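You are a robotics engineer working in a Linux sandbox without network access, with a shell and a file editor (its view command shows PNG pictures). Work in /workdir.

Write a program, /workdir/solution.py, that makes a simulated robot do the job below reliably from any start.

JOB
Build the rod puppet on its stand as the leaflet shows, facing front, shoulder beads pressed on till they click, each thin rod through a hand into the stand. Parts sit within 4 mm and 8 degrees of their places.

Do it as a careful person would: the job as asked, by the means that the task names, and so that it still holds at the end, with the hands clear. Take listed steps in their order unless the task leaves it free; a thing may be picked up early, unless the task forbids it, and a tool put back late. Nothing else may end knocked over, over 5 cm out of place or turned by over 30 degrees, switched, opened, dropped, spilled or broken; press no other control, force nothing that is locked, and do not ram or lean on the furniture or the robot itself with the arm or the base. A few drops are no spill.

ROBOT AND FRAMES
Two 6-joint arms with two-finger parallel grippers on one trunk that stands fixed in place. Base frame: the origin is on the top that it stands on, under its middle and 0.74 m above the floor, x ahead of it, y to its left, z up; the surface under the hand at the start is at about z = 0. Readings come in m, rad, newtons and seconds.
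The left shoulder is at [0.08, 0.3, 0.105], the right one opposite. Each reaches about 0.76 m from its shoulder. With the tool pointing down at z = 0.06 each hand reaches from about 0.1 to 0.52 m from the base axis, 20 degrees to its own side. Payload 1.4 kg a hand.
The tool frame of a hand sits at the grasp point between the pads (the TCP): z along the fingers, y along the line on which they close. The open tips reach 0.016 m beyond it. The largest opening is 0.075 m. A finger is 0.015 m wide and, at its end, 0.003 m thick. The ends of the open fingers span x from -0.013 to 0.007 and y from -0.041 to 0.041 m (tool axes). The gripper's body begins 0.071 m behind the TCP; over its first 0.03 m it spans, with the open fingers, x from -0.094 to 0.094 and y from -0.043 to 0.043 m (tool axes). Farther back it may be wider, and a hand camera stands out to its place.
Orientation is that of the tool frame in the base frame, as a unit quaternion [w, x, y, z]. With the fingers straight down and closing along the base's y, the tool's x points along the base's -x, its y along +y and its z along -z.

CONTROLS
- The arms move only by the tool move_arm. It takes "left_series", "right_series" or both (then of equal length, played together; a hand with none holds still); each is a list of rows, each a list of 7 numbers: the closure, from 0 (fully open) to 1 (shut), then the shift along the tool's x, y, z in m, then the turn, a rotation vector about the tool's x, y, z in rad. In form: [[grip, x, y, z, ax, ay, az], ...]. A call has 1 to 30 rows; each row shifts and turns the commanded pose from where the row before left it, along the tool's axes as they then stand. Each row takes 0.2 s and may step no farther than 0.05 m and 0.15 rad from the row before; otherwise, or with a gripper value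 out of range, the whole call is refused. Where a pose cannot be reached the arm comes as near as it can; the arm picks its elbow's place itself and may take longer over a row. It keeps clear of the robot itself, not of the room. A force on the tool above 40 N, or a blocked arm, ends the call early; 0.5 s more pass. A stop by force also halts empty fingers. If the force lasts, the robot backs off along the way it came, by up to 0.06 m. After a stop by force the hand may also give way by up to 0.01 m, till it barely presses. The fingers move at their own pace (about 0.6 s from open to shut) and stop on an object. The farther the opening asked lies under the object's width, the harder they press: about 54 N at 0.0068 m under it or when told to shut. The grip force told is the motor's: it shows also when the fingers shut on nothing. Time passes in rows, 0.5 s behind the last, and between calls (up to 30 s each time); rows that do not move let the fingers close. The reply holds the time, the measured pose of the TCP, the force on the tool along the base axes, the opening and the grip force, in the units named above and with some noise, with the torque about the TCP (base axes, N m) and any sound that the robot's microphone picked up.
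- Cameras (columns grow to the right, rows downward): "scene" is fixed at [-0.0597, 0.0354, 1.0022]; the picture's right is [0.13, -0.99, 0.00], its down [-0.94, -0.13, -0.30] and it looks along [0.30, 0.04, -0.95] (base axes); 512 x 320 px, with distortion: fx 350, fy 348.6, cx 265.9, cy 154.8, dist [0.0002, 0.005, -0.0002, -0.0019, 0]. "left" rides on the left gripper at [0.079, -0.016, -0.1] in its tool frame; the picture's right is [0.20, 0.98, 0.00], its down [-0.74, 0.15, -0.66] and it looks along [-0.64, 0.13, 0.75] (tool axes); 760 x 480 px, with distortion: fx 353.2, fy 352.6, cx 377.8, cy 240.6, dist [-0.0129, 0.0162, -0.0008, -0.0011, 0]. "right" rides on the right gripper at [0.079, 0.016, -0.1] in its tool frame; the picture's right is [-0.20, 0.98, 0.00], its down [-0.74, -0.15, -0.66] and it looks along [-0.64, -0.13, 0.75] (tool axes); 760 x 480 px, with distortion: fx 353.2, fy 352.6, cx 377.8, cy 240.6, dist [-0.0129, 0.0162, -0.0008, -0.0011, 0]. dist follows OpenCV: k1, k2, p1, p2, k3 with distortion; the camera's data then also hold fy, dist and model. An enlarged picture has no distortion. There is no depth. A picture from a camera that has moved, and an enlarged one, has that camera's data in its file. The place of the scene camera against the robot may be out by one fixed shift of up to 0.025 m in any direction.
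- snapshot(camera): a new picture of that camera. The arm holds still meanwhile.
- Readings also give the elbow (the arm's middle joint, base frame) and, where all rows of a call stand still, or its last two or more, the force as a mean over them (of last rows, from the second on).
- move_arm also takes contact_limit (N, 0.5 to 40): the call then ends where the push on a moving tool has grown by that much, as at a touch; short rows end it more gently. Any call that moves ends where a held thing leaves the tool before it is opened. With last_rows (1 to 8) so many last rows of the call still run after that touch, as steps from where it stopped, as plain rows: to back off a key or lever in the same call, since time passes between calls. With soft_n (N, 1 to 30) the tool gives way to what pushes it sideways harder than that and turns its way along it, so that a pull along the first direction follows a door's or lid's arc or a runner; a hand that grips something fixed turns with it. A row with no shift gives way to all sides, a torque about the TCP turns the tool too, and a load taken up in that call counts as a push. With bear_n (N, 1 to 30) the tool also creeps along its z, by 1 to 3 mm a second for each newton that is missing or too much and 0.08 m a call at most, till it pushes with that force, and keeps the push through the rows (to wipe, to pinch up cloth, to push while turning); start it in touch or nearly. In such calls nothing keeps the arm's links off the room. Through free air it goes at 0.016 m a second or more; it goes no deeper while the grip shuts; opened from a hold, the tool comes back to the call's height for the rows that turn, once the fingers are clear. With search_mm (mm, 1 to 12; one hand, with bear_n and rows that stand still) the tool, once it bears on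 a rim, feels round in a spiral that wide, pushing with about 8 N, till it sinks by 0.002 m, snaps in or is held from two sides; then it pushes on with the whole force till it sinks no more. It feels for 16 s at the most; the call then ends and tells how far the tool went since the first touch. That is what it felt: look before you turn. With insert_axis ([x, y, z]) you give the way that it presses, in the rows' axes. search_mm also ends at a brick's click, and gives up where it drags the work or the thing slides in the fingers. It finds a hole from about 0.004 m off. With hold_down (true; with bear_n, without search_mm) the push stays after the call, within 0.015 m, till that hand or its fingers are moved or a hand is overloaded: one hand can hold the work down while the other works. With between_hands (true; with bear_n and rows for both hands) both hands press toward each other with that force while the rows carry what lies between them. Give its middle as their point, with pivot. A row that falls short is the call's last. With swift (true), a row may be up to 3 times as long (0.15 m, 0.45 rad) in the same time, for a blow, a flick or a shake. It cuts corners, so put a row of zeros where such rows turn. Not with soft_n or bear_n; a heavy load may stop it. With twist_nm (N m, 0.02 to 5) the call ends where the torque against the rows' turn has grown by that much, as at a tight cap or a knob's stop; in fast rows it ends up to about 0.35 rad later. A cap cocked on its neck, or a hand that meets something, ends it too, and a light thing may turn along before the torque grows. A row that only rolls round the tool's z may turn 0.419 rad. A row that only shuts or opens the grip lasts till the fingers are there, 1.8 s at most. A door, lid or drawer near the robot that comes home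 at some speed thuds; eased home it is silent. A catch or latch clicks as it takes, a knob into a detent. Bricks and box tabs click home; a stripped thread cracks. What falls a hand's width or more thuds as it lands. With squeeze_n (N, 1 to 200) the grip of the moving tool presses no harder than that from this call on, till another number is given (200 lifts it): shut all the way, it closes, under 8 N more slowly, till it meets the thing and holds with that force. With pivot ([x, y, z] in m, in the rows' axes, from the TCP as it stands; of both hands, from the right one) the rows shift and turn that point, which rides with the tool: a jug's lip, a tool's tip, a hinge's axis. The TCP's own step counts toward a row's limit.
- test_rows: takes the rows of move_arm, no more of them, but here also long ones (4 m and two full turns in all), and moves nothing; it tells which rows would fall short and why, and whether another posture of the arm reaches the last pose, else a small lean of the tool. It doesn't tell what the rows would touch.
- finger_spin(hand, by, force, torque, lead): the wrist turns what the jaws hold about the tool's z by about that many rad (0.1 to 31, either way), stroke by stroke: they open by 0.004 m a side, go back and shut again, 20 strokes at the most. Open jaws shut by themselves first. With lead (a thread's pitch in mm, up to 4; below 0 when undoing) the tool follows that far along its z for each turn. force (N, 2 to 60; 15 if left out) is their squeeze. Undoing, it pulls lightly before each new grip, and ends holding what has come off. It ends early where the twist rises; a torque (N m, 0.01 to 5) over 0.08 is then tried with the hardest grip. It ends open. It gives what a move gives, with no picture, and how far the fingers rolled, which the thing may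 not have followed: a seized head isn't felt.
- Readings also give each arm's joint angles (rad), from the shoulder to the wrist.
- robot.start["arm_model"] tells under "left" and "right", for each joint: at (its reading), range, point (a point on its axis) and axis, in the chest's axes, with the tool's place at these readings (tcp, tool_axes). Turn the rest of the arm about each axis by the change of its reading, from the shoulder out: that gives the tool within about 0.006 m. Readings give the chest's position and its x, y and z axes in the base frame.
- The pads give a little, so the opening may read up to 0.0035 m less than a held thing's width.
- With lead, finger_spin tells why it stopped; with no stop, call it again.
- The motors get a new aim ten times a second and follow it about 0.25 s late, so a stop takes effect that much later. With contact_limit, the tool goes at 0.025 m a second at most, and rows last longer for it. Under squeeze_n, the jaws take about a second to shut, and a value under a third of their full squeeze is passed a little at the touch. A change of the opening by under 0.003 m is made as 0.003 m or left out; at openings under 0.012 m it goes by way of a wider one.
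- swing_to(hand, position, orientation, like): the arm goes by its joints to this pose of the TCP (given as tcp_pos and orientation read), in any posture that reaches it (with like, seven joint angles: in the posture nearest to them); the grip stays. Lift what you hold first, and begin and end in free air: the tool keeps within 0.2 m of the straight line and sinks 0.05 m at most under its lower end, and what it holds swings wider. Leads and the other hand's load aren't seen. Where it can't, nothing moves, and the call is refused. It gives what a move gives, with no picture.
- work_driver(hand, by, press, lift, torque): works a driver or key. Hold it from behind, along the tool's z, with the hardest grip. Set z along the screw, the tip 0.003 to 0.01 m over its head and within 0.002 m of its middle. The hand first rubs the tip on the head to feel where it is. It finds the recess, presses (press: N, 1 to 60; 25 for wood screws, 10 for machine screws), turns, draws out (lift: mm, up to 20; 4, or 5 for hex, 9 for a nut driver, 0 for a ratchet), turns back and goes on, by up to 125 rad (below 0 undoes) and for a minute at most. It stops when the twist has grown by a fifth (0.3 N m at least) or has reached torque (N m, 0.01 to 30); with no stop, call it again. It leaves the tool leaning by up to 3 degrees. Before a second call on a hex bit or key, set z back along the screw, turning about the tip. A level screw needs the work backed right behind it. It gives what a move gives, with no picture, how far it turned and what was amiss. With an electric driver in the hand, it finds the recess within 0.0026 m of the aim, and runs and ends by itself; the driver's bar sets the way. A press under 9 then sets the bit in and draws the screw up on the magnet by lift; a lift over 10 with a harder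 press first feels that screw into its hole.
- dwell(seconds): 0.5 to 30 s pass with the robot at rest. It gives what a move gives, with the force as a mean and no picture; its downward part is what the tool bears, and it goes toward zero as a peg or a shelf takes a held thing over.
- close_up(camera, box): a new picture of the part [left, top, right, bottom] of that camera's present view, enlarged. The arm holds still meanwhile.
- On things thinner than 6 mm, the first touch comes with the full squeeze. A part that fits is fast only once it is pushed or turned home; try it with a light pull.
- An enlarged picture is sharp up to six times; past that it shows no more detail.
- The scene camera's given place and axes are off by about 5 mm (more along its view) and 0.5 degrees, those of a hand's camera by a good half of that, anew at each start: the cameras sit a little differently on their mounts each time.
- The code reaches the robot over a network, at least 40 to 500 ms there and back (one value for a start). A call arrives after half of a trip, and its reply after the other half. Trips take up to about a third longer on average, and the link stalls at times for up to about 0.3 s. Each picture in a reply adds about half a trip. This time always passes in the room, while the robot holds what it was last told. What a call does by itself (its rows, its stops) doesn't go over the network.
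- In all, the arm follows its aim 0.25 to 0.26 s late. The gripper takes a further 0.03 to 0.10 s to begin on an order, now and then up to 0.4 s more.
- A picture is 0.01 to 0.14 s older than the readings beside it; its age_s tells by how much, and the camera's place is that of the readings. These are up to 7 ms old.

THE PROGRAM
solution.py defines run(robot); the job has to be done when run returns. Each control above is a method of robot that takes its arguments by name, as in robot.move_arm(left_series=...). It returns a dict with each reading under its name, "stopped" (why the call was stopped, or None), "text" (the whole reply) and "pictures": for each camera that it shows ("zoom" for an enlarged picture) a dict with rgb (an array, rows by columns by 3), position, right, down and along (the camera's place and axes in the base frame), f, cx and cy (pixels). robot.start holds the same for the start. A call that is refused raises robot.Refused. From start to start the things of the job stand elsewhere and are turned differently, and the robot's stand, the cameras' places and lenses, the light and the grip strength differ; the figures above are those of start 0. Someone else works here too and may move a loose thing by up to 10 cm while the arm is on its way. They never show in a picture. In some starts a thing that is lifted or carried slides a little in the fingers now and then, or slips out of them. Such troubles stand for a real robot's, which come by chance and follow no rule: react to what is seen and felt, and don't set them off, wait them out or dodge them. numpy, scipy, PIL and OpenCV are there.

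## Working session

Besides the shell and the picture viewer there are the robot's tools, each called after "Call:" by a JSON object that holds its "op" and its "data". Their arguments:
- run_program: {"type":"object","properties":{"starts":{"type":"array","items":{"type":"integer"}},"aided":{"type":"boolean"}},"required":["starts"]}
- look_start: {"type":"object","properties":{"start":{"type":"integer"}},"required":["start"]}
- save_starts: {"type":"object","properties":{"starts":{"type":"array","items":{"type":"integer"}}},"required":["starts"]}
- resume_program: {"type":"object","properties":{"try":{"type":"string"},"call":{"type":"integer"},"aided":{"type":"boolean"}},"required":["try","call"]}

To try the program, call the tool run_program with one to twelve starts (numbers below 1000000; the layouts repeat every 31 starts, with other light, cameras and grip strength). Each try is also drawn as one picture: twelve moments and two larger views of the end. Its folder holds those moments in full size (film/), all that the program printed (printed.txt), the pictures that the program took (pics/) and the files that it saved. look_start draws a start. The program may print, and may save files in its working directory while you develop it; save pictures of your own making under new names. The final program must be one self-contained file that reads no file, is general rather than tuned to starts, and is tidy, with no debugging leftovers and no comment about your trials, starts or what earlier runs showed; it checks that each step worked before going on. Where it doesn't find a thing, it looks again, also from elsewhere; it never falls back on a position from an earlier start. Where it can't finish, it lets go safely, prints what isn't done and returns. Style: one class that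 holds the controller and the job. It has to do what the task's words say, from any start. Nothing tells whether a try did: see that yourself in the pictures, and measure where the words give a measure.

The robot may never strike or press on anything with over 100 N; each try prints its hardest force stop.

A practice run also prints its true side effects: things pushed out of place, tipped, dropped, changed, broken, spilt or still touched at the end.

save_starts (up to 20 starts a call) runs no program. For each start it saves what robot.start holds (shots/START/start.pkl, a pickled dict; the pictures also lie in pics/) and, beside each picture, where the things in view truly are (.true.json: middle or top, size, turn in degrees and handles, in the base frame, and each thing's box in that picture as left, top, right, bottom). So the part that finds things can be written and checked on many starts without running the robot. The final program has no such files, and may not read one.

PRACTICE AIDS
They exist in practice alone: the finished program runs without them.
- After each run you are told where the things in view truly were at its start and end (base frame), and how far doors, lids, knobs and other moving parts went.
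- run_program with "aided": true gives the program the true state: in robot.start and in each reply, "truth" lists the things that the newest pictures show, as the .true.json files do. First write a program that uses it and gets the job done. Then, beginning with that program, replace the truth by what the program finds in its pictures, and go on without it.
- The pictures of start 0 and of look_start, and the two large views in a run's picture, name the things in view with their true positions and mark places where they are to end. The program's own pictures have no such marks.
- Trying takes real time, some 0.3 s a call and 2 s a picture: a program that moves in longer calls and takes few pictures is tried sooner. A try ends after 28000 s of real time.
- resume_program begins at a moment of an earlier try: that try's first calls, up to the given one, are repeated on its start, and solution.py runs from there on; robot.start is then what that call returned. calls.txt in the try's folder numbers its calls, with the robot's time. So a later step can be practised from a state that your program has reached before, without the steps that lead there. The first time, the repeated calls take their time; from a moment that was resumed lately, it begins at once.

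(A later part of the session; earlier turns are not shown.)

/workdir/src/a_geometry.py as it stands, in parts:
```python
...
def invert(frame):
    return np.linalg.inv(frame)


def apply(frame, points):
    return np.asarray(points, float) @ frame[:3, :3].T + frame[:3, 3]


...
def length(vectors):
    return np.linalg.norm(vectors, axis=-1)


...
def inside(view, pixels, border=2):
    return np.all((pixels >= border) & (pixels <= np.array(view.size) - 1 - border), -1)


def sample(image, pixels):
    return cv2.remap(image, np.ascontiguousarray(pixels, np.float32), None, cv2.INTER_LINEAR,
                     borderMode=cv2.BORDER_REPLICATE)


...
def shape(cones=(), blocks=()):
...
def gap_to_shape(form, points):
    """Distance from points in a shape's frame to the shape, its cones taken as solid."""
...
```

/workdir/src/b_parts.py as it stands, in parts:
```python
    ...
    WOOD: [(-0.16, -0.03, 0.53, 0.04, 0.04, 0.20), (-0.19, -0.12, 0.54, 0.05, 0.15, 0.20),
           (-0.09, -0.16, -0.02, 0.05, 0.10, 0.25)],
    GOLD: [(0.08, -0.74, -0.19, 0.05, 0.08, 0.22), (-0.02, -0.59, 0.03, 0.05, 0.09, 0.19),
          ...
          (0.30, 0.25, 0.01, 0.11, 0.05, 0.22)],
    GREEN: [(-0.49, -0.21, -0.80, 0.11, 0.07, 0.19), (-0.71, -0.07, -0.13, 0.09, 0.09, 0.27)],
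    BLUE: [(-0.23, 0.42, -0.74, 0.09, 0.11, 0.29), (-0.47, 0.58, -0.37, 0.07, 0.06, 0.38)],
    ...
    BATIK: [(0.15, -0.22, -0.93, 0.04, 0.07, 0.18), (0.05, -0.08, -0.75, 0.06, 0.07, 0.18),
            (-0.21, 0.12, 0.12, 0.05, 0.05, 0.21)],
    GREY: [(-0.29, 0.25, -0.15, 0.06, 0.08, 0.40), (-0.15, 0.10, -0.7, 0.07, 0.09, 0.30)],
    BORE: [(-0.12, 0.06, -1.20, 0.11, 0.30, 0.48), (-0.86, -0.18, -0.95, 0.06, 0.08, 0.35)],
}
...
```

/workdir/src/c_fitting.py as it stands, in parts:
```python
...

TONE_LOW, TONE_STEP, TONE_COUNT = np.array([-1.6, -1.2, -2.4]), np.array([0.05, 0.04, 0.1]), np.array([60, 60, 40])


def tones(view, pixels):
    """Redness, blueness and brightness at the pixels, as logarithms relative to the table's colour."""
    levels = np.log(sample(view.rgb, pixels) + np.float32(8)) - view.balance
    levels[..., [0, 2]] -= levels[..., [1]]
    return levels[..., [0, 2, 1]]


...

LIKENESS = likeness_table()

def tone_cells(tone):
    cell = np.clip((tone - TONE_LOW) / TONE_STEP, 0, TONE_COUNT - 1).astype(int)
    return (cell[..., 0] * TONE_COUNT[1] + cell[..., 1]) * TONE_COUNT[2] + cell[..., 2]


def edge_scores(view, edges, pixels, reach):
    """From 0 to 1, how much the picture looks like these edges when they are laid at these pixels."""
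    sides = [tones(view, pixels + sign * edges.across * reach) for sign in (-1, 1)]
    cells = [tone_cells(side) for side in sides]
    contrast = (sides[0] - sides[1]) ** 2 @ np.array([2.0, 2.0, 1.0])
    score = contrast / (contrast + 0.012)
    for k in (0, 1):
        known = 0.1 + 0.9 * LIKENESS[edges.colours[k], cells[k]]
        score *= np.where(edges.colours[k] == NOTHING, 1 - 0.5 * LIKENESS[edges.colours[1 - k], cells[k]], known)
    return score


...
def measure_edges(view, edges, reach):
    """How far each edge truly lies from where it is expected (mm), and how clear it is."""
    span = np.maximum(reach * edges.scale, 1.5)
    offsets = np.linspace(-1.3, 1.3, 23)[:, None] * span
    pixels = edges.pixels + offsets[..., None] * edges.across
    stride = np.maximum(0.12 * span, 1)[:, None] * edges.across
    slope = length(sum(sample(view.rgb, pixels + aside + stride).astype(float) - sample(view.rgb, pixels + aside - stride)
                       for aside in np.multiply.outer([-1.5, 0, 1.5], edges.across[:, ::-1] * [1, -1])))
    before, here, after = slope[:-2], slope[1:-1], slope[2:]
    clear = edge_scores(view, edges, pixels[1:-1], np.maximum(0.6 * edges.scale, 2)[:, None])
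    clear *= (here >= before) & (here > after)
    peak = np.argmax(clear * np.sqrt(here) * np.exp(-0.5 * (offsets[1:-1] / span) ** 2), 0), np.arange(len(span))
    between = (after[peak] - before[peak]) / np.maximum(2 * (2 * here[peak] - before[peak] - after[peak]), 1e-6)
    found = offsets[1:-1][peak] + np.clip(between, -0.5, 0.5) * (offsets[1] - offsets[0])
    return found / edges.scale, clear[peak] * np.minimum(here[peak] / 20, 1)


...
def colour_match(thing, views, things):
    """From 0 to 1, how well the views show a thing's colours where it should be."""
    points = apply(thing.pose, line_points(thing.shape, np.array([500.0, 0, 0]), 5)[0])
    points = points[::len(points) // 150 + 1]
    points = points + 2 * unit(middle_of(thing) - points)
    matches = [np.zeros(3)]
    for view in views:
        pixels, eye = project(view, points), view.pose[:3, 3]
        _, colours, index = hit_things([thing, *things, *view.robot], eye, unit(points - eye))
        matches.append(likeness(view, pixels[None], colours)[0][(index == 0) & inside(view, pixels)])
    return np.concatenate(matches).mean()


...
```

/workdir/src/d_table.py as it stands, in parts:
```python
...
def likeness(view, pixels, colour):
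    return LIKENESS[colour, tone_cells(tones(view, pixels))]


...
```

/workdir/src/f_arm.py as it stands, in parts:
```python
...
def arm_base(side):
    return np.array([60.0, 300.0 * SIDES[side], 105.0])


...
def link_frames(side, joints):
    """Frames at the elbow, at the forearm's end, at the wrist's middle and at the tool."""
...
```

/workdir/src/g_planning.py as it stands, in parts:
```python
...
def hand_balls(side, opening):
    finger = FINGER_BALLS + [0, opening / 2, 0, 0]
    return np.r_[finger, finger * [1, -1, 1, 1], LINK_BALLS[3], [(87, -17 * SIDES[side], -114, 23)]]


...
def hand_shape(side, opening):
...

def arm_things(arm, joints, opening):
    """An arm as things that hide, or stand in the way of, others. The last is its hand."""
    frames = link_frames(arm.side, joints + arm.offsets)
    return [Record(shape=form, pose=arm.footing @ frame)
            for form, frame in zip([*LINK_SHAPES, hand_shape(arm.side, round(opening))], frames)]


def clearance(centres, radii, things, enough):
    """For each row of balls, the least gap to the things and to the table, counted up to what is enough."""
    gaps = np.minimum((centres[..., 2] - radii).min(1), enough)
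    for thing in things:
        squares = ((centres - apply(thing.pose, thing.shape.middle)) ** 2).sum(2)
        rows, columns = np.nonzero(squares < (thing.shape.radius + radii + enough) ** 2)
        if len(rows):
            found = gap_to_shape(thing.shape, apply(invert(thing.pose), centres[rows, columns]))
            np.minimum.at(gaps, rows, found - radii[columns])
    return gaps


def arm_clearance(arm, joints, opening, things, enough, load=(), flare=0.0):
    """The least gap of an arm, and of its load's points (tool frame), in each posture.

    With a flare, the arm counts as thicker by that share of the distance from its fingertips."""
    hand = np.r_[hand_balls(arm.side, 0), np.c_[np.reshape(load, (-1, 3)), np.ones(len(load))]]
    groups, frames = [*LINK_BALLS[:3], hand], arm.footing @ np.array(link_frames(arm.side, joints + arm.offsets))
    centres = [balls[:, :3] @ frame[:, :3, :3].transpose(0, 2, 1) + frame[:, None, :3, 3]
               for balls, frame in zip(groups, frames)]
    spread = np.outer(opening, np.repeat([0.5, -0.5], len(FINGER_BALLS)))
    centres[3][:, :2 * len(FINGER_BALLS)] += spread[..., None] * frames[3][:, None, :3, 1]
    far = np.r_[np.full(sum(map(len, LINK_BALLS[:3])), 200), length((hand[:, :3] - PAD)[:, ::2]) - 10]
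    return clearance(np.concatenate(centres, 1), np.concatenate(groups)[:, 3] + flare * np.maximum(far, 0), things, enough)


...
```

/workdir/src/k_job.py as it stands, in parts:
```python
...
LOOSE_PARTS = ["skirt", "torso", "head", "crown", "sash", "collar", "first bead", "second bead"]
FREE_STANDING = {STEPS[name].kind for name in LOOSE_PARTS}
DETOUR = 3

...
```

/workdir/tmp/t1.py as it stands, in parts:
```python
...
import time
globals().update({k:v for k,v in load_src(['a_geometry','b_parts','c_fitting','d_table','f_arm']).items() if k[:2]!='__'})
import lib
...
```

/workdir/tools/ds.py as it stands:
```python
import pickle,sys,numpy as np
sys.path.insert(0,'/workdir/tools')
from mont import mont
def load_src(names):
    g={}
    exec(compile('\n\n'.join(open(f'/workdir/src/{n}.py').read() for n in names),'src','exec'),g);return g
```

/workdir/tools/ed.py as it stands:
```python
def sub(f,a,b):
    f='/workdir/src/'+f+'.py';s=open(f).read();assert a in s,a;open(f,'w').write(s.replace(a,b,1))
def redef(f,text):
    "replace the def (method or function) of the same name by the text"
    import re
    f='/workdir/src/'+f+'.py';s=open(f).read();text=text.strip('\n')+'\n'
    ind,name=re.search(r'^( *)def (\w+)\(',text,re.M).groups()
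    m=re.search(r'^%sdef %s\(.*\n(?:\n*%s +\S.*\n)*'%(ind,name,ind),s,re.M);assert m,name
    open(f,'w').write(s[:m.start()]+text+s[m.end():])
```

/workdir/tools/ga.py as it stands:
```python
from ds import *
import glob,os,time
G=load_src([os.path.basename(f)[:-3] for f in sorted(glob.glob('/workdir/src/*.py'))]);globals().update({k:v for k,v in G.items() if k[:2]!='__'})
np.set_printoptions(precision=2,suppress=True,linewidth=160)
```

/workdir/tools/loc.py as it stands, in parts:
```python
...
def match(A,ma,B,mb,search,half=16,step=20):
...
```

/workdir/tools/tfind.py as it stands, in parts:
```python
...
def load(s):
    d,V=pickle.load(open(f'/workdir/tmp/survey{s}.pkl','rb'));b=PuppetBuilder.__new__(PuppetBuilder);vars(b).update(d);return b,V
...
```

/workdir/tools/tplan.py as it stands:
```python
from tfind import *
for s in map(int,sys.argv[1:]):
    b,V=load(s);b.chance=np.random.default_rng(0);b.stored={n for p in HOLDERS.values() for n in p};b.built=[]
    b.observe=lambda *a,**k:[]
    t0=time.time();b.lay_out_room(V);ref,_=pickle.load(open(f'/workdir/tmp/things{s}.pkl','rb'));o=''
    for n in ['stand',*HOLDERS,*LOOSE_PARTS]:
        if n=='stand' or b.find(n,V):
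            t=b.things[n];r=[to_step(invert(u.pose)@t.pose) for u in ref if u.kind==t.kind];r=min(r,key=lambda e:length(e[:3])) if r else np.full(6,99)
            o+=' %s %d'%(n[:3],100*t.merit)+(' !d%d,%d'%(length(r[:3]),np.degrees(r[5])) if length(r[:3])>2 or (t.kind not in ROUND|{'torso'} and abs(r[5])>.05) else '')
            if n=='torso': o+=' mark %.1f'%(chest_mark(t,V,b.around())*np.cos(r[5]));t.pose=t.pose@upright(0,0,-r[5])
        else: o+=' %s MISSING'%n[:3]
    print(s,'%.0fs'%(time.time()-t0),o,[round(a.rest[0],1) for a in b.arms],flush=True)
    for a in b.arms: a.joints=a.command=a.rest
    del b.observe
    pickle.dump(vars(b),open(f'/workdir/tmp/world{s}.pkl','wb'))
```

```bash
cd /workdir && cat > tmp/selfa.py <<'E'
import sys;sys.path.insert(0,'/workdir/tools')
from ga import *
L,oj=pickle.load(open('/workdir/tmp/self.pkl','rb'))
def seg(P,a,b):
    d=b-a;t=np.clip((P-a)@d/(d@d),0,1);return length(P-a-t[:,None]*d)
R=[]
for k,q,g,t in L:
    c='ok' if 'short' not in t else 'body' if 'body' in t else 'other' if 'other arm' in t else 'noclear' if 'no clear' in t else 'lim'
    F=link_frames('left',np.array(q));H=hand_balls('left',75);P=apply(F[3],H[:,:3]);r=H[:,3]
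    W=np.r_[apply(F[2],LINK_BALLS[2][:,:3]),F[1][None,:3,3]];wr=np.r_[LINK_BALLS[2][:,3],48]
    base=arm_base('left');sh=base+20*np.array([np.cos(q[0]),np.sin(q[0]),0])
    f=[(seg(P,base*[1,1,0],base)-r).min(),(seg(W,base*[1,1,0],base)-wr).min(),(seg(P,sh,F[0][:3,3])-r).min(),(seg(W,sh,F[0][:3,3])-wr).min(),(seg(P,F[0][:3,3],apply(F[1],(0,0,-60)))-r).min(),
       min((length(P[:,:2])-r).min(),(length(W[:,:2])-wr).min(),length(F[0][:2,3])-55),g]
    R.append((c,f,q,F[3][:3,3]))
for c in('body','other','noclear'):
    print(c)
    for cc,f,q,p in R:
        if cc==c: print(' ',np.round(f).astype(int),np.round(q,1),p.round())
A=np.array([f for c,f,q,p in R if c=='ok'])
print(np.sort(A,0)[:8].round())
E
OPENBLAS_NUM_THREADS=1 python tmp/selfa.py
```

```text
body
  [ 56 160   8 133  50 259  90] [ 0.6 -0.   2.4  1.5 -1.2  0.8] [229. 238. 135.]
  [ -1 134 -12 126  62 212  87] [-0.6 -1.2  2.6  0.9 -0.1  0.2] [193. 208. 106.]
  [ 39 152  21 140  46 220 100] [ 0.2 -1.1  2.4  1.4 -0.7  0.9] [148. 233. 140.]
  [ 55  67  35  54  70 187  87] [-1.4 -1.2  2.8  1.   1.3  0.3] [227. 296. 132.]
  [ 36 148  26 131  70 251  87] [ 0.2 -1.3  2.6  0.7 -0.5  0. ] [239. 250. 178.]
  [ 34 169  22 155  61 161 100] [-0.4 -1.   2.4  1.1 -0.9  0.7] [133. 151. 159.]
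  [ 27 146  12 135  72 199  98] [ 0.  -1.1  2.6  0.9 -1.1  0.6] [179. 163. 163.]
  [ 34 145  23 131  49 177 100] [ 0.5 -0.9  2.4  1.4 -0.9  1.2] [187. 253. 130.]
  [ 18 147   5 141  66 188  92] [-1.5 -1.3  2.5  1.   0.9 -0.3] [182. 196. 169.]
  [ 29 141  11 126  58 267  87] [-0.2 -0.8  2.5  1.2  1.  -0.8] [180. 394. 118.]
  [ 36 146  32 140  75 228  92] [-0.8 -1.3  2.5  0.9  1.5 -0.3] [211. 376. 217.]
  [ 48 140  37 112  89 143  83] [-1.1 -0.4  2.7  0.5  1.4  0.2] [267. 251. 135.]
  [ 35 120 -13 114  51 184  81] [-1.5 -1.3  2.5  1.3  0.6 -0.1] [154. 237. 113.]
  [ 47 152  33 139  74 241 100] [-0.5 -0.9  2.5  0.9  1.4 -0. ] [211. 405. 194.]
  [ 63 154   8 133  52 194  90] [ 0.5 -0.5  2.4  1.4 -1.   0.4] [192. 229. 133.]
  [ 16 145   3 130  67 249  98] [-0.  -1.1  2.6  0.8 -0.5  0.2] [221. 219. 130.]
  [ -1 125  -5 114  62 163  95] [-1.7 -1.   2.6  1.2  1.1 -0.4] [192. 212. 146.]
  [ 70 132  50 116  79 141  83] [ 0.7 -1.2  2.7  0.6 -1.   0.6] [262. 297. 162.]
  [ 44 131  31 121  48 186 100] [-0.  -1.1  2.5  1.3 -0.5 -1.7] [162. 183. 143.]
  [ 50 122  37 106  88 194  82] [-1.  -1.1  2.7  0.5  1.4 -0. ] [252. 309. 178.]
  [  6 117   6  98  61 248  81] [-0.4 -0.3  2.6  1.3  1.3 -0.7] [194. 407. 125.]
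  [ 30 150  12 138  63 237  98] [-0.6 -0.9  2.5  1.   0.9 -0.5] [222. 335. 132.]
  [ -1 127 -11 121  66 218  88] [ 0.1 -1.3  2.6  0.9 -0.9  0.5] [184. 196. 143.]
other
  [394 361 203 204  74 197 -11] [-0.8  0.6  1.7 -0.7 -1.3 -1.9] [ 267. -160.  249.]
  [371 336 269 204  80  96 -15] [-1.2 -0.4  1.7  0.3  0.7 -1.4] [253. -35. 435.]
  [497 439 277 204  86 230   2] [-0.6  0.2  1.  -0.4 -0.8 -0.9] [298. -57. 608.]
  [498 442 244 204  62  40   5] [-1.5  1.2  1.1 -1.4  0.5 -0.4] [ 193. -381.  210.]
  [509 474 247 204  64 204   5] [-0.8  0.4  0.5  0.8 -0.3 -1.6] [ 344. -114.  504.]
  [503 437 261 204  73 145  -7] [-1.2  0.3  1.1 -1.  -0.3  0.7] [ 221. -130.  667.]
  [521 456 260 204  72 123  15] [-1.1  1.   0.9 -1.   0.4  0.6] [ 427. -298.  288.]
  [443 374 275 204  84  58 -12] [-1.4 -0.1  1.5 -0.5  0.8  0.1] [ 245. -100.  520.]
  [427 352 267 204  80  42  -1] [-1.5 -0.1  1.7 -1.   0.9 -1. ] [213. -65. 573.]
  [187 277 166 194  72 133  13] [-1.1  0.1  2.1  0.5 -0.3  0.2] [188. -14.  46.]
  [323 284 257 196  85 147   2] [-0.8  0.1  2.1  0.  -0.8 -1.3] [235. -94. 170.]
  [324 403 218 204  42 209  -7] [-0.7  0.4  1.3  1.4 -0.2  1.3] [338.  51. 137.]
  [305 275 255 192  79 202   2] [-0.9  0.2  2.1 -0.1  0.   0.5] [365. -54.  65.]
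  [499 457 270 204  80 176  -5] [-0.8  0.2  0.8  0.2 -0.6 -0.9] [ 280. -119.  564.]
  [482 476 225 204  77  55  20] [-1.4  1.4  0.7 -1.   1.2  1.7] [ 329. -261.  138.]
noclear
  [481 425 280 204  88  67 -11] [-2.   0.5  1.2 -0.3  0.9  0.5] [ -34. -260.  359.]
  [421 469 217 204  58  60  12] [-2.1  0.5  0.7  1.  -0.2 -0.4] [-241. -116.  331.]
  [297 233 246 172  83  21 -14] [-2.   0.3  2.3 -0.7 -0.8  1.4] [-215.  -95.   78.]
  [370 297 247 200  68  26  -9] [-1.9 -0.2  2.  -1.4 -1.   0.2] [-166.   33.  514.]
  [514 446 267 204  81  -3 -12] [ 0.9 -0.7  0.7 -1.  -1.1 -0.5] [ -5. -35. 650.]
  [349 357 276 204  89  76  41] [ 0.9 -1.4  1.5 -0.   1.1  0.7] [-199.  212.  535.]
  [492 419 267 204  80  22 -13] [-2.   0.1  1.2 -0.9 -0.9 -0.5] [-227.   23.  618.]
  [ 31 115  12 110  52 222  90] [-1.9 -1.3  2.5  1.4 -1.1  1.4] [-82. 275. 152.]
  [191 233 172 181  70  19 -12] [-1.6 -0.2  2.2  0.9 -1.1 -1.8] [-112.   63.  198.]
  [359 283 247 195  69  28  -7] [-2.   0.3  2.1 -1.4 -1.1  1.3] [-257.  -72.  322.]
  [174 197 152 157  94   7 -12] [-1.3 -0.6  2.4 -0.3 -1.3 -0.9] [-57.  53. 295.]
  [335 258 263 184  87  80  23] [-1.3  0.6  2.2 -0.9 -1.2  1.8] [  43. -190.   78.]
  [426 366 241 204  59  41   6] [-2.1 -0.   1.6 -1.5 -0.1  0. ] [-113.   17.  660.]
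  [149 202 128 154  96  -4 -12] [-1.3  0.   2.5 -0.1 -1.4 -0.5] [-19.   2. 126.]
  [466 432 254 204  71   2 -14] [ 1.  -1.2  0.8  0.7 -0.8  1.2] [-23.  29. 614.]
  [250 261 218 188  78  59  12] [-0.9 -0.1  2.2  0.7 -1.2 -1.5] [ 95. -17. 211.]
  [536 469 270 204  78  43  -6] [-2.   0.5  0.7 -0.5  0.1 -0.2] [-157. -176.  657.]
  [352 401 236 204  63 110   7] [-1.2  0.8  1.4  1.2 -1.1 -1.9] [  62. -163.   84.]
  [486 406 285 204  94  22  -3] [ 0.7 -1.1  1.1 -0.4 -1.3  1.3] [-64. -11. 635.]
  [ 45 164  31 144  62 217 100] [ 0.3 -0.5  2.4  1.3  1.4 -0.7] [116. 482. 182.]
  [ 39 113   2 102  51 172 100] [-1.6 -1.   2.5  1.4 -1.2  0.6] [-85. 269. 153.]
  [ 20 130  13 124  57 170  89] [-1.1 -1.3  2.5  1.4 -1.4  0.8] [-65. 204. 194.]
  [ 43 131  29 116  45 140 100] [-1.4 -0.8  2.5  1.4 -0.6 -1.5] [-48. 190. 132.]
  [ 39 171  22 150  49 158 100] [ 0.7 -0.7  2.3  1.4  1.  -0.8] [ 46. 449. 169.]
[[ 53.  66.  38.  60.  41.  14. -15.]
 [ 53.  68.  39.  60.  42.  25. -15.]
 [ 58.  69.  41.  61.  42.  35. -11.]
 [ 60.  74.  41.  61.  42.  36. -11.]
 [ 61.  74.  44.  62.  43.  39. -10.]
 [ 61.  74.  49.  62.  43.  50.  -2.]
 [ 63.  75.  49.  62.  43.  55.   1.]
 [ 63.  75.  49.  64.  44.  59.   2.]]
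```

```bash
cd /workdir && cat > tmp/e1.py <<'E'
import sys;sys.path.insert(0,'/workdir/tools')
from ed import *
redef('g_planning','''
def arm_things(arm, joints, opening):
    """An arm as things that hide, or stand in the way of, others. The last is its hand."""
    frames = link_frames(arm.side, joints + arm.offsets)
    return [Record(shape=form, pose=arm.footing @ frame, berth=12)
            for form, frame in zip([*LINK_SHAPES, hand_shape(arm.side, round(opening))], frames)]
''')
redef('g_planning','''
def clearance(centres, radii, things, enough):
    """For each row of balls, the least gap to the things and to the table, counted up to what is enough."""
    gaps = np.minimum((centres[..., 2] - radii).min(1), enough)
    for thing in things:
        sizes = radii + getattr(thing, "berth", 0)
        squares = ((centres - apply(thing.pose, thing.shape.middle)) ** 2).sum(2)
        rows, columns = np.nonzero(squares < (thing.shape.radius + sizes + enough) ** 2)
        if len(rows):
            found = gap_to_shape(thing.shape, apply(invert(thing.pose), centres[rows, columns]))
            np.minimum.at(gaps, rows, found - sizes[columns])
    return gaps


def too_folded(arm, elbows, centres, radii):
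    """For each posture, whether the hand's balls come so near its own upper arm or base that the robot would stop."""
    local = (centres - elbows[:, None, :3, 3]) @ elbows[:, :3, :3]
    local[..., 2] -= np.clip(local[..., 2], -UPPER_ARM, 0)
    to_base = length(centres - apply(arm.footing, arm_base(arm.side) - 30 * UP))
    return (np.minimum(length(local), to_base - 15) - radii).min(1) < 54
''')
sub('g_planning','''    return clearance(np.concatenate(centres, 1), np.concatenate(groups)[:, 3] + flare * np.maximum(far, 0), things, enough)
''','''    radii = np.concatenate(groups)[:, 3] + flare * np.maximum(far, 0)
    gaps = clearance(np.concatenate(centres, 1), radii, things, enough)
    return np.where(too_folded(arm, frames[0], centres[3], hand[:, 3]), np.minimum(gaps, -5), gaps)
''')
E
python tmp/e1.py; ls runs | tail -5; ls runs/009_start0 runs/009_start0/ov | head -40; tail -20 runs/009_start0/log.txt
```

```text
008_start8
008_start9
009_start0
009_start4
010_start0
runs/009_start0:
calls.txt
film
film.png
log.txt
ov
pics
printed.txt
solution.py
state_main_rod.pkl

runs/009_start0/ov:
0047_bluearm.jpg
0047_thinrod.jpg
0061_mainrod.jpg
0065_mainrod.jpg
  55  114 === STEP main rod cpu 33
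  57  122 plan main rod right tilt -35 w12 cost 4.7 at(405 -171 8)  ()
  61  127   fit r main rod s71/54 d(-0.9 0.4 -0.2) r(0.1 0.0 0.0)
  65  131   fit r main rod s28/64 d(0.8 -0.2 1.0) r(-0.0 -0.1 -0.0)
  65  131 SETBACK pick Missing the main rod is not where it was
  65  131 ERROR Traceback (most recent call last):
  File "/workdir/tools/dev.py", line 79, in run
    if n not in b.built: b.add_part(n)
                         ~~~~~~~~~~^^^
  File "/workdir/tools/dev.py", line 30, in g
    try: r=f(b,*a,**k)
           ~^^^^^^^^^^
  File "src", line 1863, in add_part
  File "/workdir/tools/dev.py", line 30, in g
    try: r=f(b,*a,**k)
           ~^^^^^^^^^^
  File "src", line 1690, in pick
  File "src", line 1679, in inspect
Missing: the main rod is not where it was
```

```bash
cd /workdir && cat > tmp/e1.py <<'E'
import sys;sys.path.insert(0,'/workdir/tools')
from ed import *
redef('c_fitting','''
def likeness_table(lights):
    """For every colour, how well each tone suits it, from 0 to 1. The last row, for NOTHING, is all ones.

    Lights: the shares of the full light in which the colours may be seen."""
    cells = TONE_LOW + (np.indices(TONE_COUNT).reshape(3, -1).T + 0.5) * TONE_STEP
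    table = np.zeros((len(SHADES) + 1, len(cells)), np.float32)
    for (colour, shades), light in itertools.product(SHADES.items(), lights):
        for shade in np.array(shades):
            levels = np.exp(shade[2] + np.array([shade[0], shade[1], 0])) * TABLE_LEVELS
            middle = np.log(((levels - 8) * light + 8) / TABLE_LEVELS)
            middle[:2] -= middle[2]
            squares = (((cells - middle) / (shade[3:] + 0.03 * (1 - light))) ** 2).sum(1)
            table[colour] = np.maximum(table[colour], light ** 0.25 * np.exp(-0.25 * np.maximum(squares - 4, 0)))
    table[NOTHING] = 1
    return table
''')
sub('c_fitting','LIKENESS = likeness_table()','LIKENESS, LIKENESS_IN_SHADOW = likeness_table([1]), likeness_table([1, 0.55, 0.3])')
sub('c_fitting','np.array([60, 60, 40])\n','np.array([60, 60, 40])\nTABLE_LEVELS = np.array([128, 65, 88])\n')
sub('c_fitting','known = 0.1 + 0.9 * LIKENESS[edges','known = 0.1 + 0.9 * LIKENESS_IN_SHADOW[edges')
sub('c_fitting','''clear[peak] * np.minimum(here[peak] / 20, 1)''','''clear[peak] * np.minimum(here[peak] / faint, 1)''')
sub('c_fitting','''    return found / edges.scale, clear''','''    faint = np.clip(0.14 * length(sample(view.rgb, edges.pixels[None])[0].astype(float)), 9, 20)
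    return found / edges.scale, clear''')
sub('c_fitting','''matches.append(likeness(view, pixels[None], colours)[0][(index == 0) & inside(view, pixels)])''','''match = LIKENESS_IN_SHADOW[colours, tone_cells(tones(view, pixels[None]))[0]]
        matches.append(match[(index == 0) & inside(view, pixels)])''')
sub('b_parts','(-0.09, -0.16, -0.02, 0.05, 0.10, 0.25)]','(-0.09, -0.16, -0.02, 0.05, 0.10, 0.25), (-0.08, -0.32, -0.1, 0.05, 0.08, 0.25)]')
sub('b_parts','(-0.71, -0.07, -0.13, 0.09, 0.09, 0.27)]','(-0.71, -0.05, -0.05, 0.09, 0.09, 0.30)]')
sub('b_parts','(-0.21, 0.12, 0.12, 0.05, 0.05, 0.21)]','(-0.21, 0.12, 0.12, 0.05, 0.05, 0.21), (-0.08, 0.02, -0.27, 0.04, 0.05, 0.18)]')
sub('b_parts','(-0.86, -0.18, -0.95, 0.06, 0.08, 0.35)]','(-0.86, -0.18, -0.95, 0.06, 0.08, 0.35),\n           (0.12, -0.05, -1.6, 0.08, 0.12, 0.30)]')
sub('k_job','FREE_STANDING = {STEPS[name].kind for name in LOOSE_PARTS}\n','')
E
python tmp/e1.py; export OPENBLAS_NUM_THREADS=1; (python tools/tplan.py 0 1 2 3 4 5 > tmp/o1 2>&1 &  python tools/tplan.py 6 7 8 9 10 13 > tmp/o2 2>&1; wait); cat tmp/o1 tmp/o2
```

```text
Traceback (most recent call last):
  File "/workdir/tools/tplan.py", line 8, in <module>
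    t=b.things[n];r=[to_step(invert(u.pose)@t.pose) for u in ref if u.kind==t.kind];r=min(r,key=lambda e:length(e[:3])) if r else np.full(6,99)
      ~~~~~~~~^^^
KeyError: 'second bead'
Traceback (most recent call last):
  File "/workdir/tools/tplan.py", line 8, in <module>
    t=b.things[n];r=[to_step(invert(u.pose)@t.pose) for u in ref if u.kind==t.kind];r=min(r,key=lambda e:length(e[:3])) if r else np.full(6,99)
      ~~~~~~~~^^^
KeyError: 'second bead'
```

Call:
{"op": "run_program", "data": {"starts": [0,4]}}

```text
start 0: the program ran to its end; ended at 579 s after 351 calls; force stops 0; side effects: puppet rod is still touched; puppet bead0 is still touched; picture: runs/011_start0/film.png
truly, at the start (base frame, m): thick main rod middle [0.392, -0.166, 0.101], turned -99.0 degrees; batik puppet skirt middle [0.185, 0.06, 0.039], turned -83.0 degrees; red sash ring middle [0.247, 0.126, 0.007], turned 142.0 degrees; green puppet torso middle [0.341, 0.271, 0.027], turned -53.0 degrees; blue collar middle [0.241, 0.307, 0.006], turned -45.0 degrees; white-faced puppet head middle [0.334, 0.16, 0.036], turned 126.0 degrees; gold puppet crown middle [0.393, 0.372, 0.021], turned 37.0 degrees; red-cuffed puppet arm middle [0.117, -0.109, 0.054], turned -64.0 degrees; thin hand rod middle [0.379, -0.243, 0.07], turned -99.0 degrees; blue-cuffed puppet arm middle [0.157, -0.192, 0.054], turned -64.0 degrees; thin hand rod middle [0.368, -0.312, 0.07], turned -99.0 degrees; red shoulder bead middle [0.26, -0.335, 0.008], turned -99.0 degrees; red shoulder bead middle [0.298, -0.358, 0.008], turned 131.0 degrees; rod holder middle [0.375, -0.239, 0.013], turned -99.0 degrees; red paint tin middle [0.604, -0.388, 0.025], turned -99.0 degrees; white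 paint tin middle [0.568, -0.449, 0.025], turned -59.0 degrees
truly, at the end (base frame, m): thick main rod middle [0.348, 0.022, 0.101], turned -71.0 degrees; batik puppet skirt middle [0.347, 0.021, 0.066], turned -25.0 degrees; red sash ring middle [0.348, 0.022, 0.112], turned 79.0 degrees; green puppet torso middle [0.35, 0.024, 0.145], turned -105.0 degrees; blue collar middle [0.241, 0.307, 0.006], turned -45.0 degrees; white-faced puppet head middle [0.334, 0.16, 0.036], turned 126.0 degrees; gold puppet crown middle [0.393, 0.372, 0.021], turned 37.0 degrees; red-cuffed puppet arm middle [0.338, 0.064, 0.132], turned -107.0 degrees; thin hand rod middle [0.379, -0.243, 0.07], turned -99.0 degrees; blue-cuffed puppet arm middle [0.32, -0.006, 0.136], turned -100.0 degrees; thin hand rod middle [0.368, -0.312, 0.07], turned -99.0 degrees; red shoulder bead middle [0.358, 0.053, 0.172], turned 29.0 degrees; red shoulder bead middle [0.298, -0.358, 0.008], turned 131.0 degrees; puppet leaflet middle [0.621, -0.026, 0.133], turned -99.0 degrees; arm holder middle [0.145, -0.147, 0.042], turned -64.0 degrees; rod holder middle [0.375, -0.239, 0.013], turned -99.0 degrees
['blue arm'] Setback('the bead does not click')

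start 4: the program ran to its end; ended at 374 s after 178 calls; force stops 0; side effects: puppet skirt is still touched; picture: runs/011_start4/film.png
truly, at the start (base frame, m): thick main rod middle [0.381, -0.271, 0.101], turned -90.0 degrees; red sash ring middle [0.122, 0.047, 0.007], turned 10.0 degrees; green puppet torso middle [0.257, 0.388, 0.027], turned -61.0 degrees; blue collar middle [0.172, -0.04, 0.006], turned -71.0 degrees; white-faced puppet head middle [0.226, 0.03, 0.036], turned -48.0 degrees; gold puppet crown middle [0.493, 0.196, 0.021], turned -71.0 degrees; red-cuffed puppet arm middle [0.222, -0.274, 0.054], turned -86.0 degrees; thin hand rod middle [0.382, -0.349, 0.07], turned -90.0 degrees; blue-cuffed puppet arm middle [0.229, -0.366, 0.054], turned -86.0 degrees; thin hand rod middle [0.383, -0.419, 0.07], turned -90.0 degrees; rod holder middle [0.377, -0.346, 0.013], turned -90.0 degrees; arm holder middle [0.235, -0.32, 0.042], turned -86.0 degrees; red paint tin middle [0.604, -0.459, 0.025], turned -99.0 degrees; puppet leaflet middle [0.621, -0.097, 0.133], turned -99.0 degrees; white paint tin middle [0.568, -0.52, 0.025], turned -59.0 degrees
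truly, at the end (base frame, m): thick main rod middle [0.347, -0.052, 0.101], turned -59.0 degrees; batik puppet skirt middle [0.347, -0.051, 0.196], turned 146.0 degrees; red sash ring middle [0.122, 0.047, 0.007], turned 10.0 degrees; green puppet torso middle [0.257, 0.388, 0.027], turned -61.0 degrees; blue collar middle [0.172, -0.04, 0.006], turned -71.0 degrees; white-faced puppet head middle [0.226, 0.03, 0.036], turned -48.0 degrees; gold puppet crown middle [0.493, 0.196, 0.021], turned -71.0 degrees; red-cuffed puppet arm middle [0.222, -0.274, 0.054], turned -86.0 degrees; thin hand rod middle [0.382, -0.349, 0.07], turned -90.0 degrees; blue-cuffed puppet arm middle [0.229, -0.366, 0.054], turned -86.0 degrees; thin hand rod middle [0.383, -0.419, 0.07], turned -90.0 degrees; red shoulder bead middle [0.206, -0.482, 0.008], turned 39.0 degrees; arm holder middle [0.235, -0.32, 0.042], turned -86.0 degrees; puppet leaflet middle [0.621, -0.097, 0.133], turned -99.0 degrees; rod holder middle [0.377, -0.346, 0.013], turned -90.0 degrees
['main rod'] Setback('the skirt sticks on its way down')
```

```bash
cd /workdir && grep -n "STEP" runs/011_start0/log.txt; sed -n '/STEP main rod/,$p' runs/011_start0/log.txt | cut -c1-170
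```

```text
25:  54  110 === STEP main rod cpu 34
45:  94  177 === STEP skirt cpu 37
81: 149  275 === STEP sash cpu 43
128: 204  358 === STEP torso cpu 47
153: 244  422 === STEP red arm cpu 51
171: 277  471 === STEP blue arm cpu 54
191: 311  521 === STEP first bead cpu 58
  54  110 === STEP main rod cpu 34
  56  118 plan main rod right tilt -35 w12 cost 4.7 at(405 -171 7)  ()
  60  123   fit r main rod s83/54 d(-0.7 -0.2 0.0) r(-0.0 0.0 -0.0)
  64  127   fit r main rod s72/64 d(0.1 0.7 0.6) r(0.0 0.2 0.0)
  67  131 picked op 10.8 off (0.4 -0.0 -0.7)
  71  137   fit r main rod s69/43 d(-2.3 -1.1 -0.1) r(-0.5 1.1 0.0)
  77  150   fit lll stand s66/371 d(-0.2 0.2 0.4) r(-0.2 0.1 -0.1) main rod s84/118 d(2.1 1.2 -1.3) r(0.2 -1.0 0.0)
  77  150  measured (2.0 10.0 12.4) tilt (-0.4 0.8) (0.1 0.2)
  78  152   carry 7.0 (-1.2 1.2 4.5) F (-4 -4 -4) op 10.8
  81  158   fit ll stand s67/348 d(0.0 0.0 0.2) r(0.1 0.1 0.1) main rod s84/112 d(-0.9 0.1 -0.8) r(-0.2 -0.1 0.0)
  81  158  measured (0.3 0.6 4.5) tilt (-0.0 0.4) (0.3 0.1)
  82  160   carry 4.0 (1.6 2.0 0.4) F (-0 0 2) op 10.8
  83  161   carry 3.0 (0.0 2.8 0.6) F (-5 -4 -5) op 10.8
  84  162   carry 2.5 (0.0 0.0 3.1) F (-2 -1 -2) op 10.8
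  85  164   carry -5.5 (-0.1 1.2 -5.2) F (3 5 4) op 10.8
  86  166   carry -17.2 (1.0 0.5 -18.9) F (4 4 4) op 10.8
  87  167   carry -21.5 (-0.5 0.8 -20.7) F (1 2 6) op 10.8
  87  167 let go
  94  177   fit rll main rod s68/160 d(1.2 0.2 0.6) r(0.3 -0.5 -0.0)
  94  177 home main rod True (-1.1 -0.4 0.6 -0.5 0.4 -29.9)
  94  177 === STEP skirt cpu 37
  96  186 plan skirt left tilt -59 w39 cost 5.5 at(198 57 0)  ()
 100  195   fit l skirt s74/138 d(1.4 0.3 0.1) r(-0.0 0.0 0.0)
 104  198   fit l skirt s68/132 d(0.4 1.0 -0.0) r(0.0 0.0 -0.0)
 108  204 picked op 38.8 off (-1.4 -0.0 0.0)
 112  210   fit l skirt s65/169 d(0.7 0.5 0.6) r(0.3 -0.1 -0.0)
 118  224   fit lrr main rod s70/92 d(1.5 3.1 -0.2) r(0.9 -0.3 0.0) skirt s60/497 d(-0.4 -2.1 1.3) r(-1.2 -0.9 -0.0)
 118  224  measured (2.8 4.6 13.8) tilt (-1.0 0.8) (-0.6 -1.1)
 119  225   carry 7.0 (-0.5 3.3 1.3) F (-2 4 -5) op 38.8
 122  232   fit rr main rod s81/87 d(-1.4 -2.2 0.1) r(-0.6 0.4 0.0) skirt s78/267 d(0.5 -1.8 -0.8) r(0.8 0.1 0.0)
 122  232  measured (1.8 0.7 1.2) tilt (-0.1 -2.4) (-0.2 -0.5)
 123  234   carry 4.0 (-4.0 1.2 0.7) F (2 -4 3) op 38.8
 124  235   carry 3.0 (-1.8 1.3 0.6) F (2 -3 4) op 38.8
 125  237   carry 2.5 (-1.0 0.8 1.6) F (1 -2 1) op 38.8
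 126  238   carry 2.0 (-1.2 0.9 1.1) F (2 -2 4) op 38.8
 127  239   carry 2.0 (-1.0 0.9 1.1) F (2 -4 5) op 38.8
 128  241   carry -5.5 (0.4 0.9 -6.8) F (2 -4 3) op 38.8
 129  242   carry -18.8 (-0.2 0.7 -20.3) F (4 -4 4) op 38.8
 130  244   carry -32.3 (-0.2 -0.3 -32.2) F (3 -4 3) op 38.8
 131  246   carry -44.2 (-0.9 -0.7 -43.0) F (4 -3 3) op 38.8
 132  247   carry -55.0 (-0.4 -1.2 -53.3) F (3 -4 4) op 38.8
 133  249   carry -65.3 (-1.4 -1.0 -65.5) F (-1 -1 2) op 38.8
 134  251   carry -77.5 (-2.5 -2.0 -76.8) F (1 -1 2) op 38.8
 135  252   carry -88.8 (-1.3 -1.6 -89.2) F (-1 0 1) op 38.8
 136  254   carry -101.2 (-2.1 -2.0 -99.1) F (0 0 2) op 38.8
 137  256   carry -111.1 (-0.1 -2.1 -109.3) F (-1 -1 3) op 38.8
 138  258   carry -121.3 (-1.7 -2.4 -118.7) F (1 0 3) op 38.8
 139  259   carry -130.7 (0.1 -2.4 -127.4) F (-0 -1 3) op 38.8
 140  261   carry -139.4 (-2.2 -2.6 -136.4) F (0 1 3) op 38.8
 141  263   carry -148.4 (-0.6 -2.3 -145.9) F (-2 -1 3) op 38.8
 142  264   carry -157.9 (-2.2 -2.6 -155.5) F (1 0 3) op 38.8
 143  266   carry -167.5 (-0.0 -2.7 -164.9) F (-2 -0 3) op 38.8
 144  268   carry -171.5 (-0.7 -2.4 -169.7) F (-1 0 3) op 38.8
 144  268 let go
 149  275   fit rs skirt s64/292 d(0.0 -0.4 -0.0) r(0.4 0.9 0.0)
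 149  275 home skirt True (-0.1 0.3 -0.0 0.9 -0.8 -130.2)
 149  275 === STEP sash cpu 43
 151  283 plan sash left tilt -48 w39 cost 6.3 at(261 124 0)  ()
 155  291   fit l sash s72/110 d(-1.0 -0.3 0.1) r(0.0 -0.0 -0.0)
 159  294   fit l sash s59/119 d(-0.5 0.0 0.0) r(0.0 0.0 0.0)
 163  300 picked op 38.0 off (0.6 0.0 0.6)
 167  305   fit l sash s35/109 d(-0.7 -0.6 0.8) r(0.3 0.8 0.0)
 167  305   fit l sash s36/111 d(-2.2 -1.3 1.3) r(-0.1 1.3 0.0)
 167  305   fit l sash s38/111 d(-5.6 -2.5 2.2) r(0.4 1.7 0.0)
 171  314   fit lr main rod s64/80 d(-1.1 -0.9 0.0) r(-0.4 0.4 0.0) sash s23/140 d(-1.6 -1.4 0.2) r(1.9 0.0 -0.0)
 171  314   fit lr main rod s63/79 d(-0.7 -1.0 0.0) r(-0.5 0.3 0.0) sash s24/187 d(-2.4 -0.7 0.2) r(2.3 1.4 0.0)
 171  314   fit lr main rod s64/79 d(-1.2 -0.9 0.1) r(-0.4 0.4 0.0) sash s31/189 d(1.7 -2.9 -1.5) r(3.7 3.1 0.0)
 171  314  measured (-1.0 3.2 12.9) tilt (2.9 -4.2) (0.2 -0.1)
 172  316   carry 7.0 (-1.4 0.2 7.4) F (2 -4 3) op 38.0
 174  316   fit lr main rod s62/83 d(0.0 0.0 0.0) r(0.0 -0.0 -0.0) sash s19/186 d(-0.8 0.8 0.7) r(-0.4 -2.1 0.0)
 174  316   fit lr main rod s63/83 d(-0.1 0.1 0.0) r(-0.0 -0.0 -0.0) sash s25/187 d(-0.6 0.4 1.6) r(-3.1 -4.6 0.1)
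 174  316   fit lr main rod s64/83 d(-0.1 0.2 0.0) r(0.0 -0.0 -0.0) sash s23/185 d(-1.0 0.6 1.6) r(-2.9 -4.5 0.1)
 174  316  measured (0.8 1.4 9.0) tilt (-4.3 2.8) (0.2 -0.1)
 175  318   carry 4.0 (-1.1 1.1 2.6) F (-3 3 -5) op 38.0
 176  320   carry 3.0 (-0.7 1.6 1.3) F (-5 4 -5) op 38.0
 177  321   carry 2.5 (0.3 1.3 1.9) F (-1 2 -3) op 38.0
 178  322   carry 2.0 (-0.0 -1.3 3.1) F (-1 -1 3) op 38.0
 179  323   carry 2.0 (-0.4 -1.0 3.4) F (-0 -2 0) op 38.0
 180  325   carry -5.5 (-1.1 -3.3 0.7) F (3 -4 5) op 38.0
 181  327   carry -8.5 (-0.4 -6.1 -0.4) F (-1 -0 6) op 38.0
 182  328   carry 7.0 (-0.3 -0.2 7.0) F (-4 3 -5) op 38.0
 184  328   fit lr main rod s59/83 d(-0.2 -0.1 0.3) r(-0.0 -0.0 0.0) sash s31/188 d(0.5 0.1 -1.0) r(1.6 1.3 -0.1)
 184  328   fit lr main rod s67/83 d(-0.3 0.2 0.1) r(0.1 0.1 -0.0) sash s25/188 d(-1.2 1.0 -0.4) r(0.6 0.4 -0.0)
 184  328   fit lr main rod s58/83 d(-0.1 -0.2 0.3) r(-0.0 -0.0 0.0) sash s34/189 d(0.4 0.7 -1.4) r(3.3 2.9 -0.1)
 184  328  measured (-0.7 -0.2 5.7) tilt (1.4 -1.6) (0.2 -0.0)
 185  331   carry 4.0 (-0.6 -0.8 4.4) F (3 -4 3) op 38.0
 186  332   carry 3.0 (-0.2 -0.9 3.9) F (4 -3 4) op 38.0
 187  333   carry 2.5 (1.1 0.5 1.4) F (3 -4 3) op 38.0
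 188  334   carry 2.0 (-1.3 0.4 1.4) F (-3 4 -3) op 38.0
 189  335   carry 2.0 (1.0 0.3 1.9) F (-1 1 -4) op 38.0
 190  337   carry -5.5 (-1.1 -0.7 -3.9) F (4 -3 4) op 38.0
 191  339   carry -15.9 (0.7 -0.4 -15.5) F (3 -3 4) op 38.0
 192  341   carry -27.5 (-1.1 -0.8 -27.1) F (4 -3 2) op 38.0
 193  342   carry -39.1 (1.2 -0.8 -37.5) F (3 -3 3) op 38.0
 194  344   carry -49.5 (-0.8 -0.5 -47.3) F (4 -2 3) op 38.0
 195  346   carry -59.3 (0.3 -1.4 -58.0) F (0 0 3) op 38.0
 196  348   carry -70.0 (0.1 -1.4 -69.3) F (0 -1 2) op 38.0
 197  350   carry -81.3 (0.2 -1.3 -80.4) F (0 -1 3) op 38.0
 198  351   carry -92.4 (0.3 -1.1 -90.9) F (-0 -0 3) op 38.0
 199  352   carry -93.5 (0.3 -1.3 -91.2) F (2 -1 2) op 38.0
 199  352 let go
 204  358   fit rs sash s56/115 d(-0.5 0.0 0.5) r(0.4 -1.2 0.0)
 204  358 home sash True (0.5 0.1 0.5 -1.5 0.0 -120.0)
 204  358 === STEP torso cpu 47
 206  365 plan torso left tilt -53 w29 cost 6.4 at(357 269 -0)  ()
 210  372   fit l torso s73/258 d(-0.4 1.3 0.0) r(0.0 0.0 -0.2)
 214  375   fit l torso s65/253 d(0.0 0.2 0.0) r(-0.0 -0.0 0.5)
 217  379 picked op 28.8 off (-0.5 -0.0 1.6)
 221  384   fit l torso s53/260 d(0.5 0.0 0.6) r(-0.2 -0.5 -0.1)
 225  396   fit lr main rod s75/72 d(-0.7 1.8 0.1) r(0.5 0.0 -0.0) torso s62/502 d(1.2 -1.5 0.3) r(0.9 0.2 0.4)
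 225  396  measured (-0.7 -0.8 19.0) tilt (0.9 -0.5) (0.2 -0.5)
 226  398   carry 7.0 (-1.8 -0.4 6.4) F (5 -0 3) op 28.8
 228  398   fit lr main rod s59/58 d(0.4 0.8 0.2) r(0.2 -0.0 -0.0) torso s56/517 d(-0.2 -0.1 -0.0) r(-0.3 0.1 -0.4)
 228  398  measured (-1.2 -0.7 6.1) tilt (0.6 -0.3) (0.2 -0.7)
 229  400   carry 4.0 (-2.2 -0.3 2.3) F (7 -1 4) op 28.8
 230  401   carry 3.0 (-2.2 -0.8 1.8) F (6 -2 4) op 28.8
 231  402   carry 2.5 (-1.3 -0.8 1.2) F (7 -1 2) op 28.8
 232  404   carry 2.0 (0.0 0.5 2.0) F (7 -0 4) op 28.8
 233  405   carry -5.5 (-1.2 -1.5 -5.7) F (6 -2 4) op 28.8
 234  407   carry -17.7 (0.4 0.2 -17.9) F (6 -2 4) op 28.8
 235  409   carry -29.9 (-1.0 -1.5 -29.8) F (6 -2 4) op 28.8
 236  411   carry -41.8 (0.3 0.6 -41.1) F (7 -1 3) op 28.8
 237  412   carry -53.1 (-1.0 -0.7 -53.4) F (6 -1 4) op 28.8
 238  414   carry -65.4 (0.4 1.0 -65.8) F (6 -1 3) op 28.8
 239  416   carry -77.8 (-1.2 -0.7 -77.5) F (6 -2 3) op 28.8
 239  416 let go
 244  422   fit rs torso s65/348 d(-0.7 -0.6 -0.9) r(-0.4 0.7 -0.1)
 244  422 home torso True (0.6 0.7 -0.8 0.5 -0.6 0.0)
 244  422 === STEP red arm cpu 51
 246  431 plan red arm right tilt -42 w15 cost 4.8 at(151 -108 72)  ()
 250  438   fit r red arm s74/139 d(-0.1 0.0 -0.1) r(0.3 0.2 0.8)
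 254  442   fit r red arm s68/177 d(-0.1 0.1 0.2) r(0.2 -0.1 0.2)
 258  447 picked op 14.0 off (-0.4 -0.0 -1.5)
 262  452   fit r red arm s60/260 d(0.2 -0.2 0.6) r(0.2 -0.4 0.6)
 265  457   fit rl torso s53/236 d(0.1 -1.1 0.1) r(-0.1 -0.4 -0.0) red arm s65/456 d(0.3 2.4 1.0) r(1.2 0.1 0.3)
 265  457  measured (5.9 -4.1 19.7) tilt (1.3 -2.4) (0.5 -0.2)
 266  460   carry 7.0 (2.8 -0.5 8.2) F (1 1 2) op 14.0
 268  460   fit rl torso s51/314 d(0.2 0.2 0.2) r(-0.2 -0.5 0.3) red arm s66/378 d(0.7 -1.7 -0.7) r(0.3 0.0 0.2)
 268  460  measured (1.4 1.3 7.4) tilt (0.7 -0.6) (0.0 0.0)
 269  462   carry 4.0 (-0.4 0.8 4.3) F (3 1 3) op 14.0
 270  463   carry 3.0 (0.2 0.6 3.1) F (3 2 4) op 14.0
 271  465   carry -5.5 (-0.5 -0.3 -8.7) F (5 4 3) op 14.0
 272  466   carry -20.7 (-1.0 -1.4 -21.6) F (5 4 3) op 14.0
 272  466 let go
 277  471   fit ls red arm s72/509 d(1.0 0.1 -0.4) r(-1.6 -1.4 -0.7)
 277  471 home red arm True (-0.9 -0.3 -0.4 1.3 1.6 0.4)
 277  471 === STEP blue arm cpu 54
 278  476 plan blue arm right tilt -35 w15 cost 4.7 at(186 -181 73)  ()
 282  482   fit r blue arm s67/171 d(-0.3 -0.7 0.1) r(0.0 0.1 -0.5)
 286  485   fit r blue arm s68/195 d(-0.2 -0.3 0.0) r(-0.1 -0.3 -0.1)
 289  489 picked op 14.0 off (-0.3 0.0 -0.1)
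 293  494   fit r blue arm s73/260 d(0.3 -0.8 0.4) r(-2.0 -1.1 -2.8)
 297  504   fit rl torso s60/389 d(0.0 -0.9 -0.1) r(-0.5 -0.1 -1.0) blue arm s68/478 d(0.8 0.2 -0.3) r(-0.1 -0.4 -0.8)
 297  504  measured (4.6 5.3 14.9) tilt (0.4 0.7) (-0.1 0.5)
 298  506   carry 7.0 (0.7 1.8 7.9) F (1 -1 3) op 14.0
 300  506   fit rl torso s61/406 d(-0.4 -0.2 0.1) r(0.1 0.2 -0.1) blue arm s73/476 d(-0.1 0.1 1.1) r(0.4 -0.1 -0.1)
 300  506  measured (0.6 1.4 9.0) tilt (-0.5 0.0) (0.1 0.4)
 301  509   carry 4.0 (0.4 0.7 6.6) F (-0 -1 2) op 14.0
 302  510   carry 3.0 (0.5 0.5 4.1) F (1 -0 3) op 14.0
 303  511   carry 2.5 (-0.1 0.4 3.8) F (1 0 3) op 14.0
 304  513   carry -5.5 (0.1 0.4 -5.4) F (3 2 4) op 14.0
 305  515   carry -17.4 (0.2 0.4 -20.4) F (5 4 3) op 14.0
 306  516   carry -23.0 (-0.1 -0.3 -21.1) F (4 2 5) op 14.0
 306  516 let go
 311  521   fit rl blue arm s69/413 d(-0.9 0.2 -0.3) r(0.9 -2.6 -0.6)
 311  521 home blue arm True (0.9 -0.0 -0.3 -1.2 2.5 0.3)
 311  521 === STEP first bead cpu 58
 313  529 plan first bead right tilt -35 w14 cost 4.6 at(272 -341 -0)  ()
 317  534   fit r bead s78/85 d(-0.3 0.2 0.0) r(0.0 0.0 -0.0)
 321  538   fit r bead s83/81 d(-0.3 -0.1 -0.1) r(0.0 0.0 -0.0)
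 325  543 picked op 12.4 off (1.1 0.0 0.2)
 329  548   fit r bead s87/53 d(0.1 -0.0 0.5) r(-0.3 -0.8 -0.0)
 333  557   fit rl torso s50/233 d(-1.0 0.4 0.0) r(0.3 0.4 -1.9) bead s78/70 d(0.3 0.3 0.1) r(-0.2 0.5 -0.0)
 333  557  measured (-1.4 1.5 19.1) tilt (-0.1 0.4) (0.5 0.1)
 334  559   carry 7.0 (0.4 2.2 1.7) F (4 5 3) op 12.4
 336  559   fit rl torso s47/252 d(0.6 -0.2 0.0) r(-0.0 -0.1 0.3) bead s74/81 d(-1.3 1.2 -0.4) r(-0.5 0.5 -0.0)
 336  559  measured (3.1 1.0 1.3) tilt (2.0 1.3) (0.4 0.1)
 337  562   carry 4.0 (-0.2 1.0 -0.4) F (4 6 4) op 12.4
 338  563   carry 3.0 (1.4 0.2 -0.4) F (5 7 4) op 12.4
 339  564   carry 2.5 (0.8 0.5 -0.1) F (4 5 4) op 12.4
 340  566   carry 2.0 (0.3 0.5 1.1) F (-3 -4 -5) op 12.4
 341  567   carry -3.5 (-0.2 0.5 -5.5) F (5 6 4) op 12.4
 342  568   carry -8.0 (1.9 -1.0 -6.8) F (4 5 4) op 12.4
 343  570   carry -11.0 (-0.4 -1.2 -7.1) F (5 4 4) op 12.4
 344  571   carry -14.0 (0.4 -2.8 -7.4) F (4 6 6) op 12.4
 345  572   carry -17.0 (-1.5 -7.9 -8.0) F (2 4 8) op 12.4
 346  573   carry -20.0 (-1.2 -7.5 -8.2) F (2 4 8) op 12.4
 347  574   carry -23.0 (-0.3 -7.1 -8.1) F (3 3 10) op 12.4
 348  575   carry -26.0 (-1.0 -6.9 -8.5) F (2 3 10) op 12.4
 349  576   carry -29.0 (-0.3 -6.7 -8.6) F (2 3 11) op 12.4
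 350  578   carry -32.0 (-0.5 -7.2 -8.7) F (1 2 11) op 12.4
 351  579   carry -35.0 (-2.2 -8.3 -8.6) F (0 -1 11) op 12.4
 351  579 SETBACK add_part Setback the bead does not click
 351  579 ERROR [('add_part', 1892), ('mount', 1850), ('press', 1830)] Setback('the bead does not click')
```

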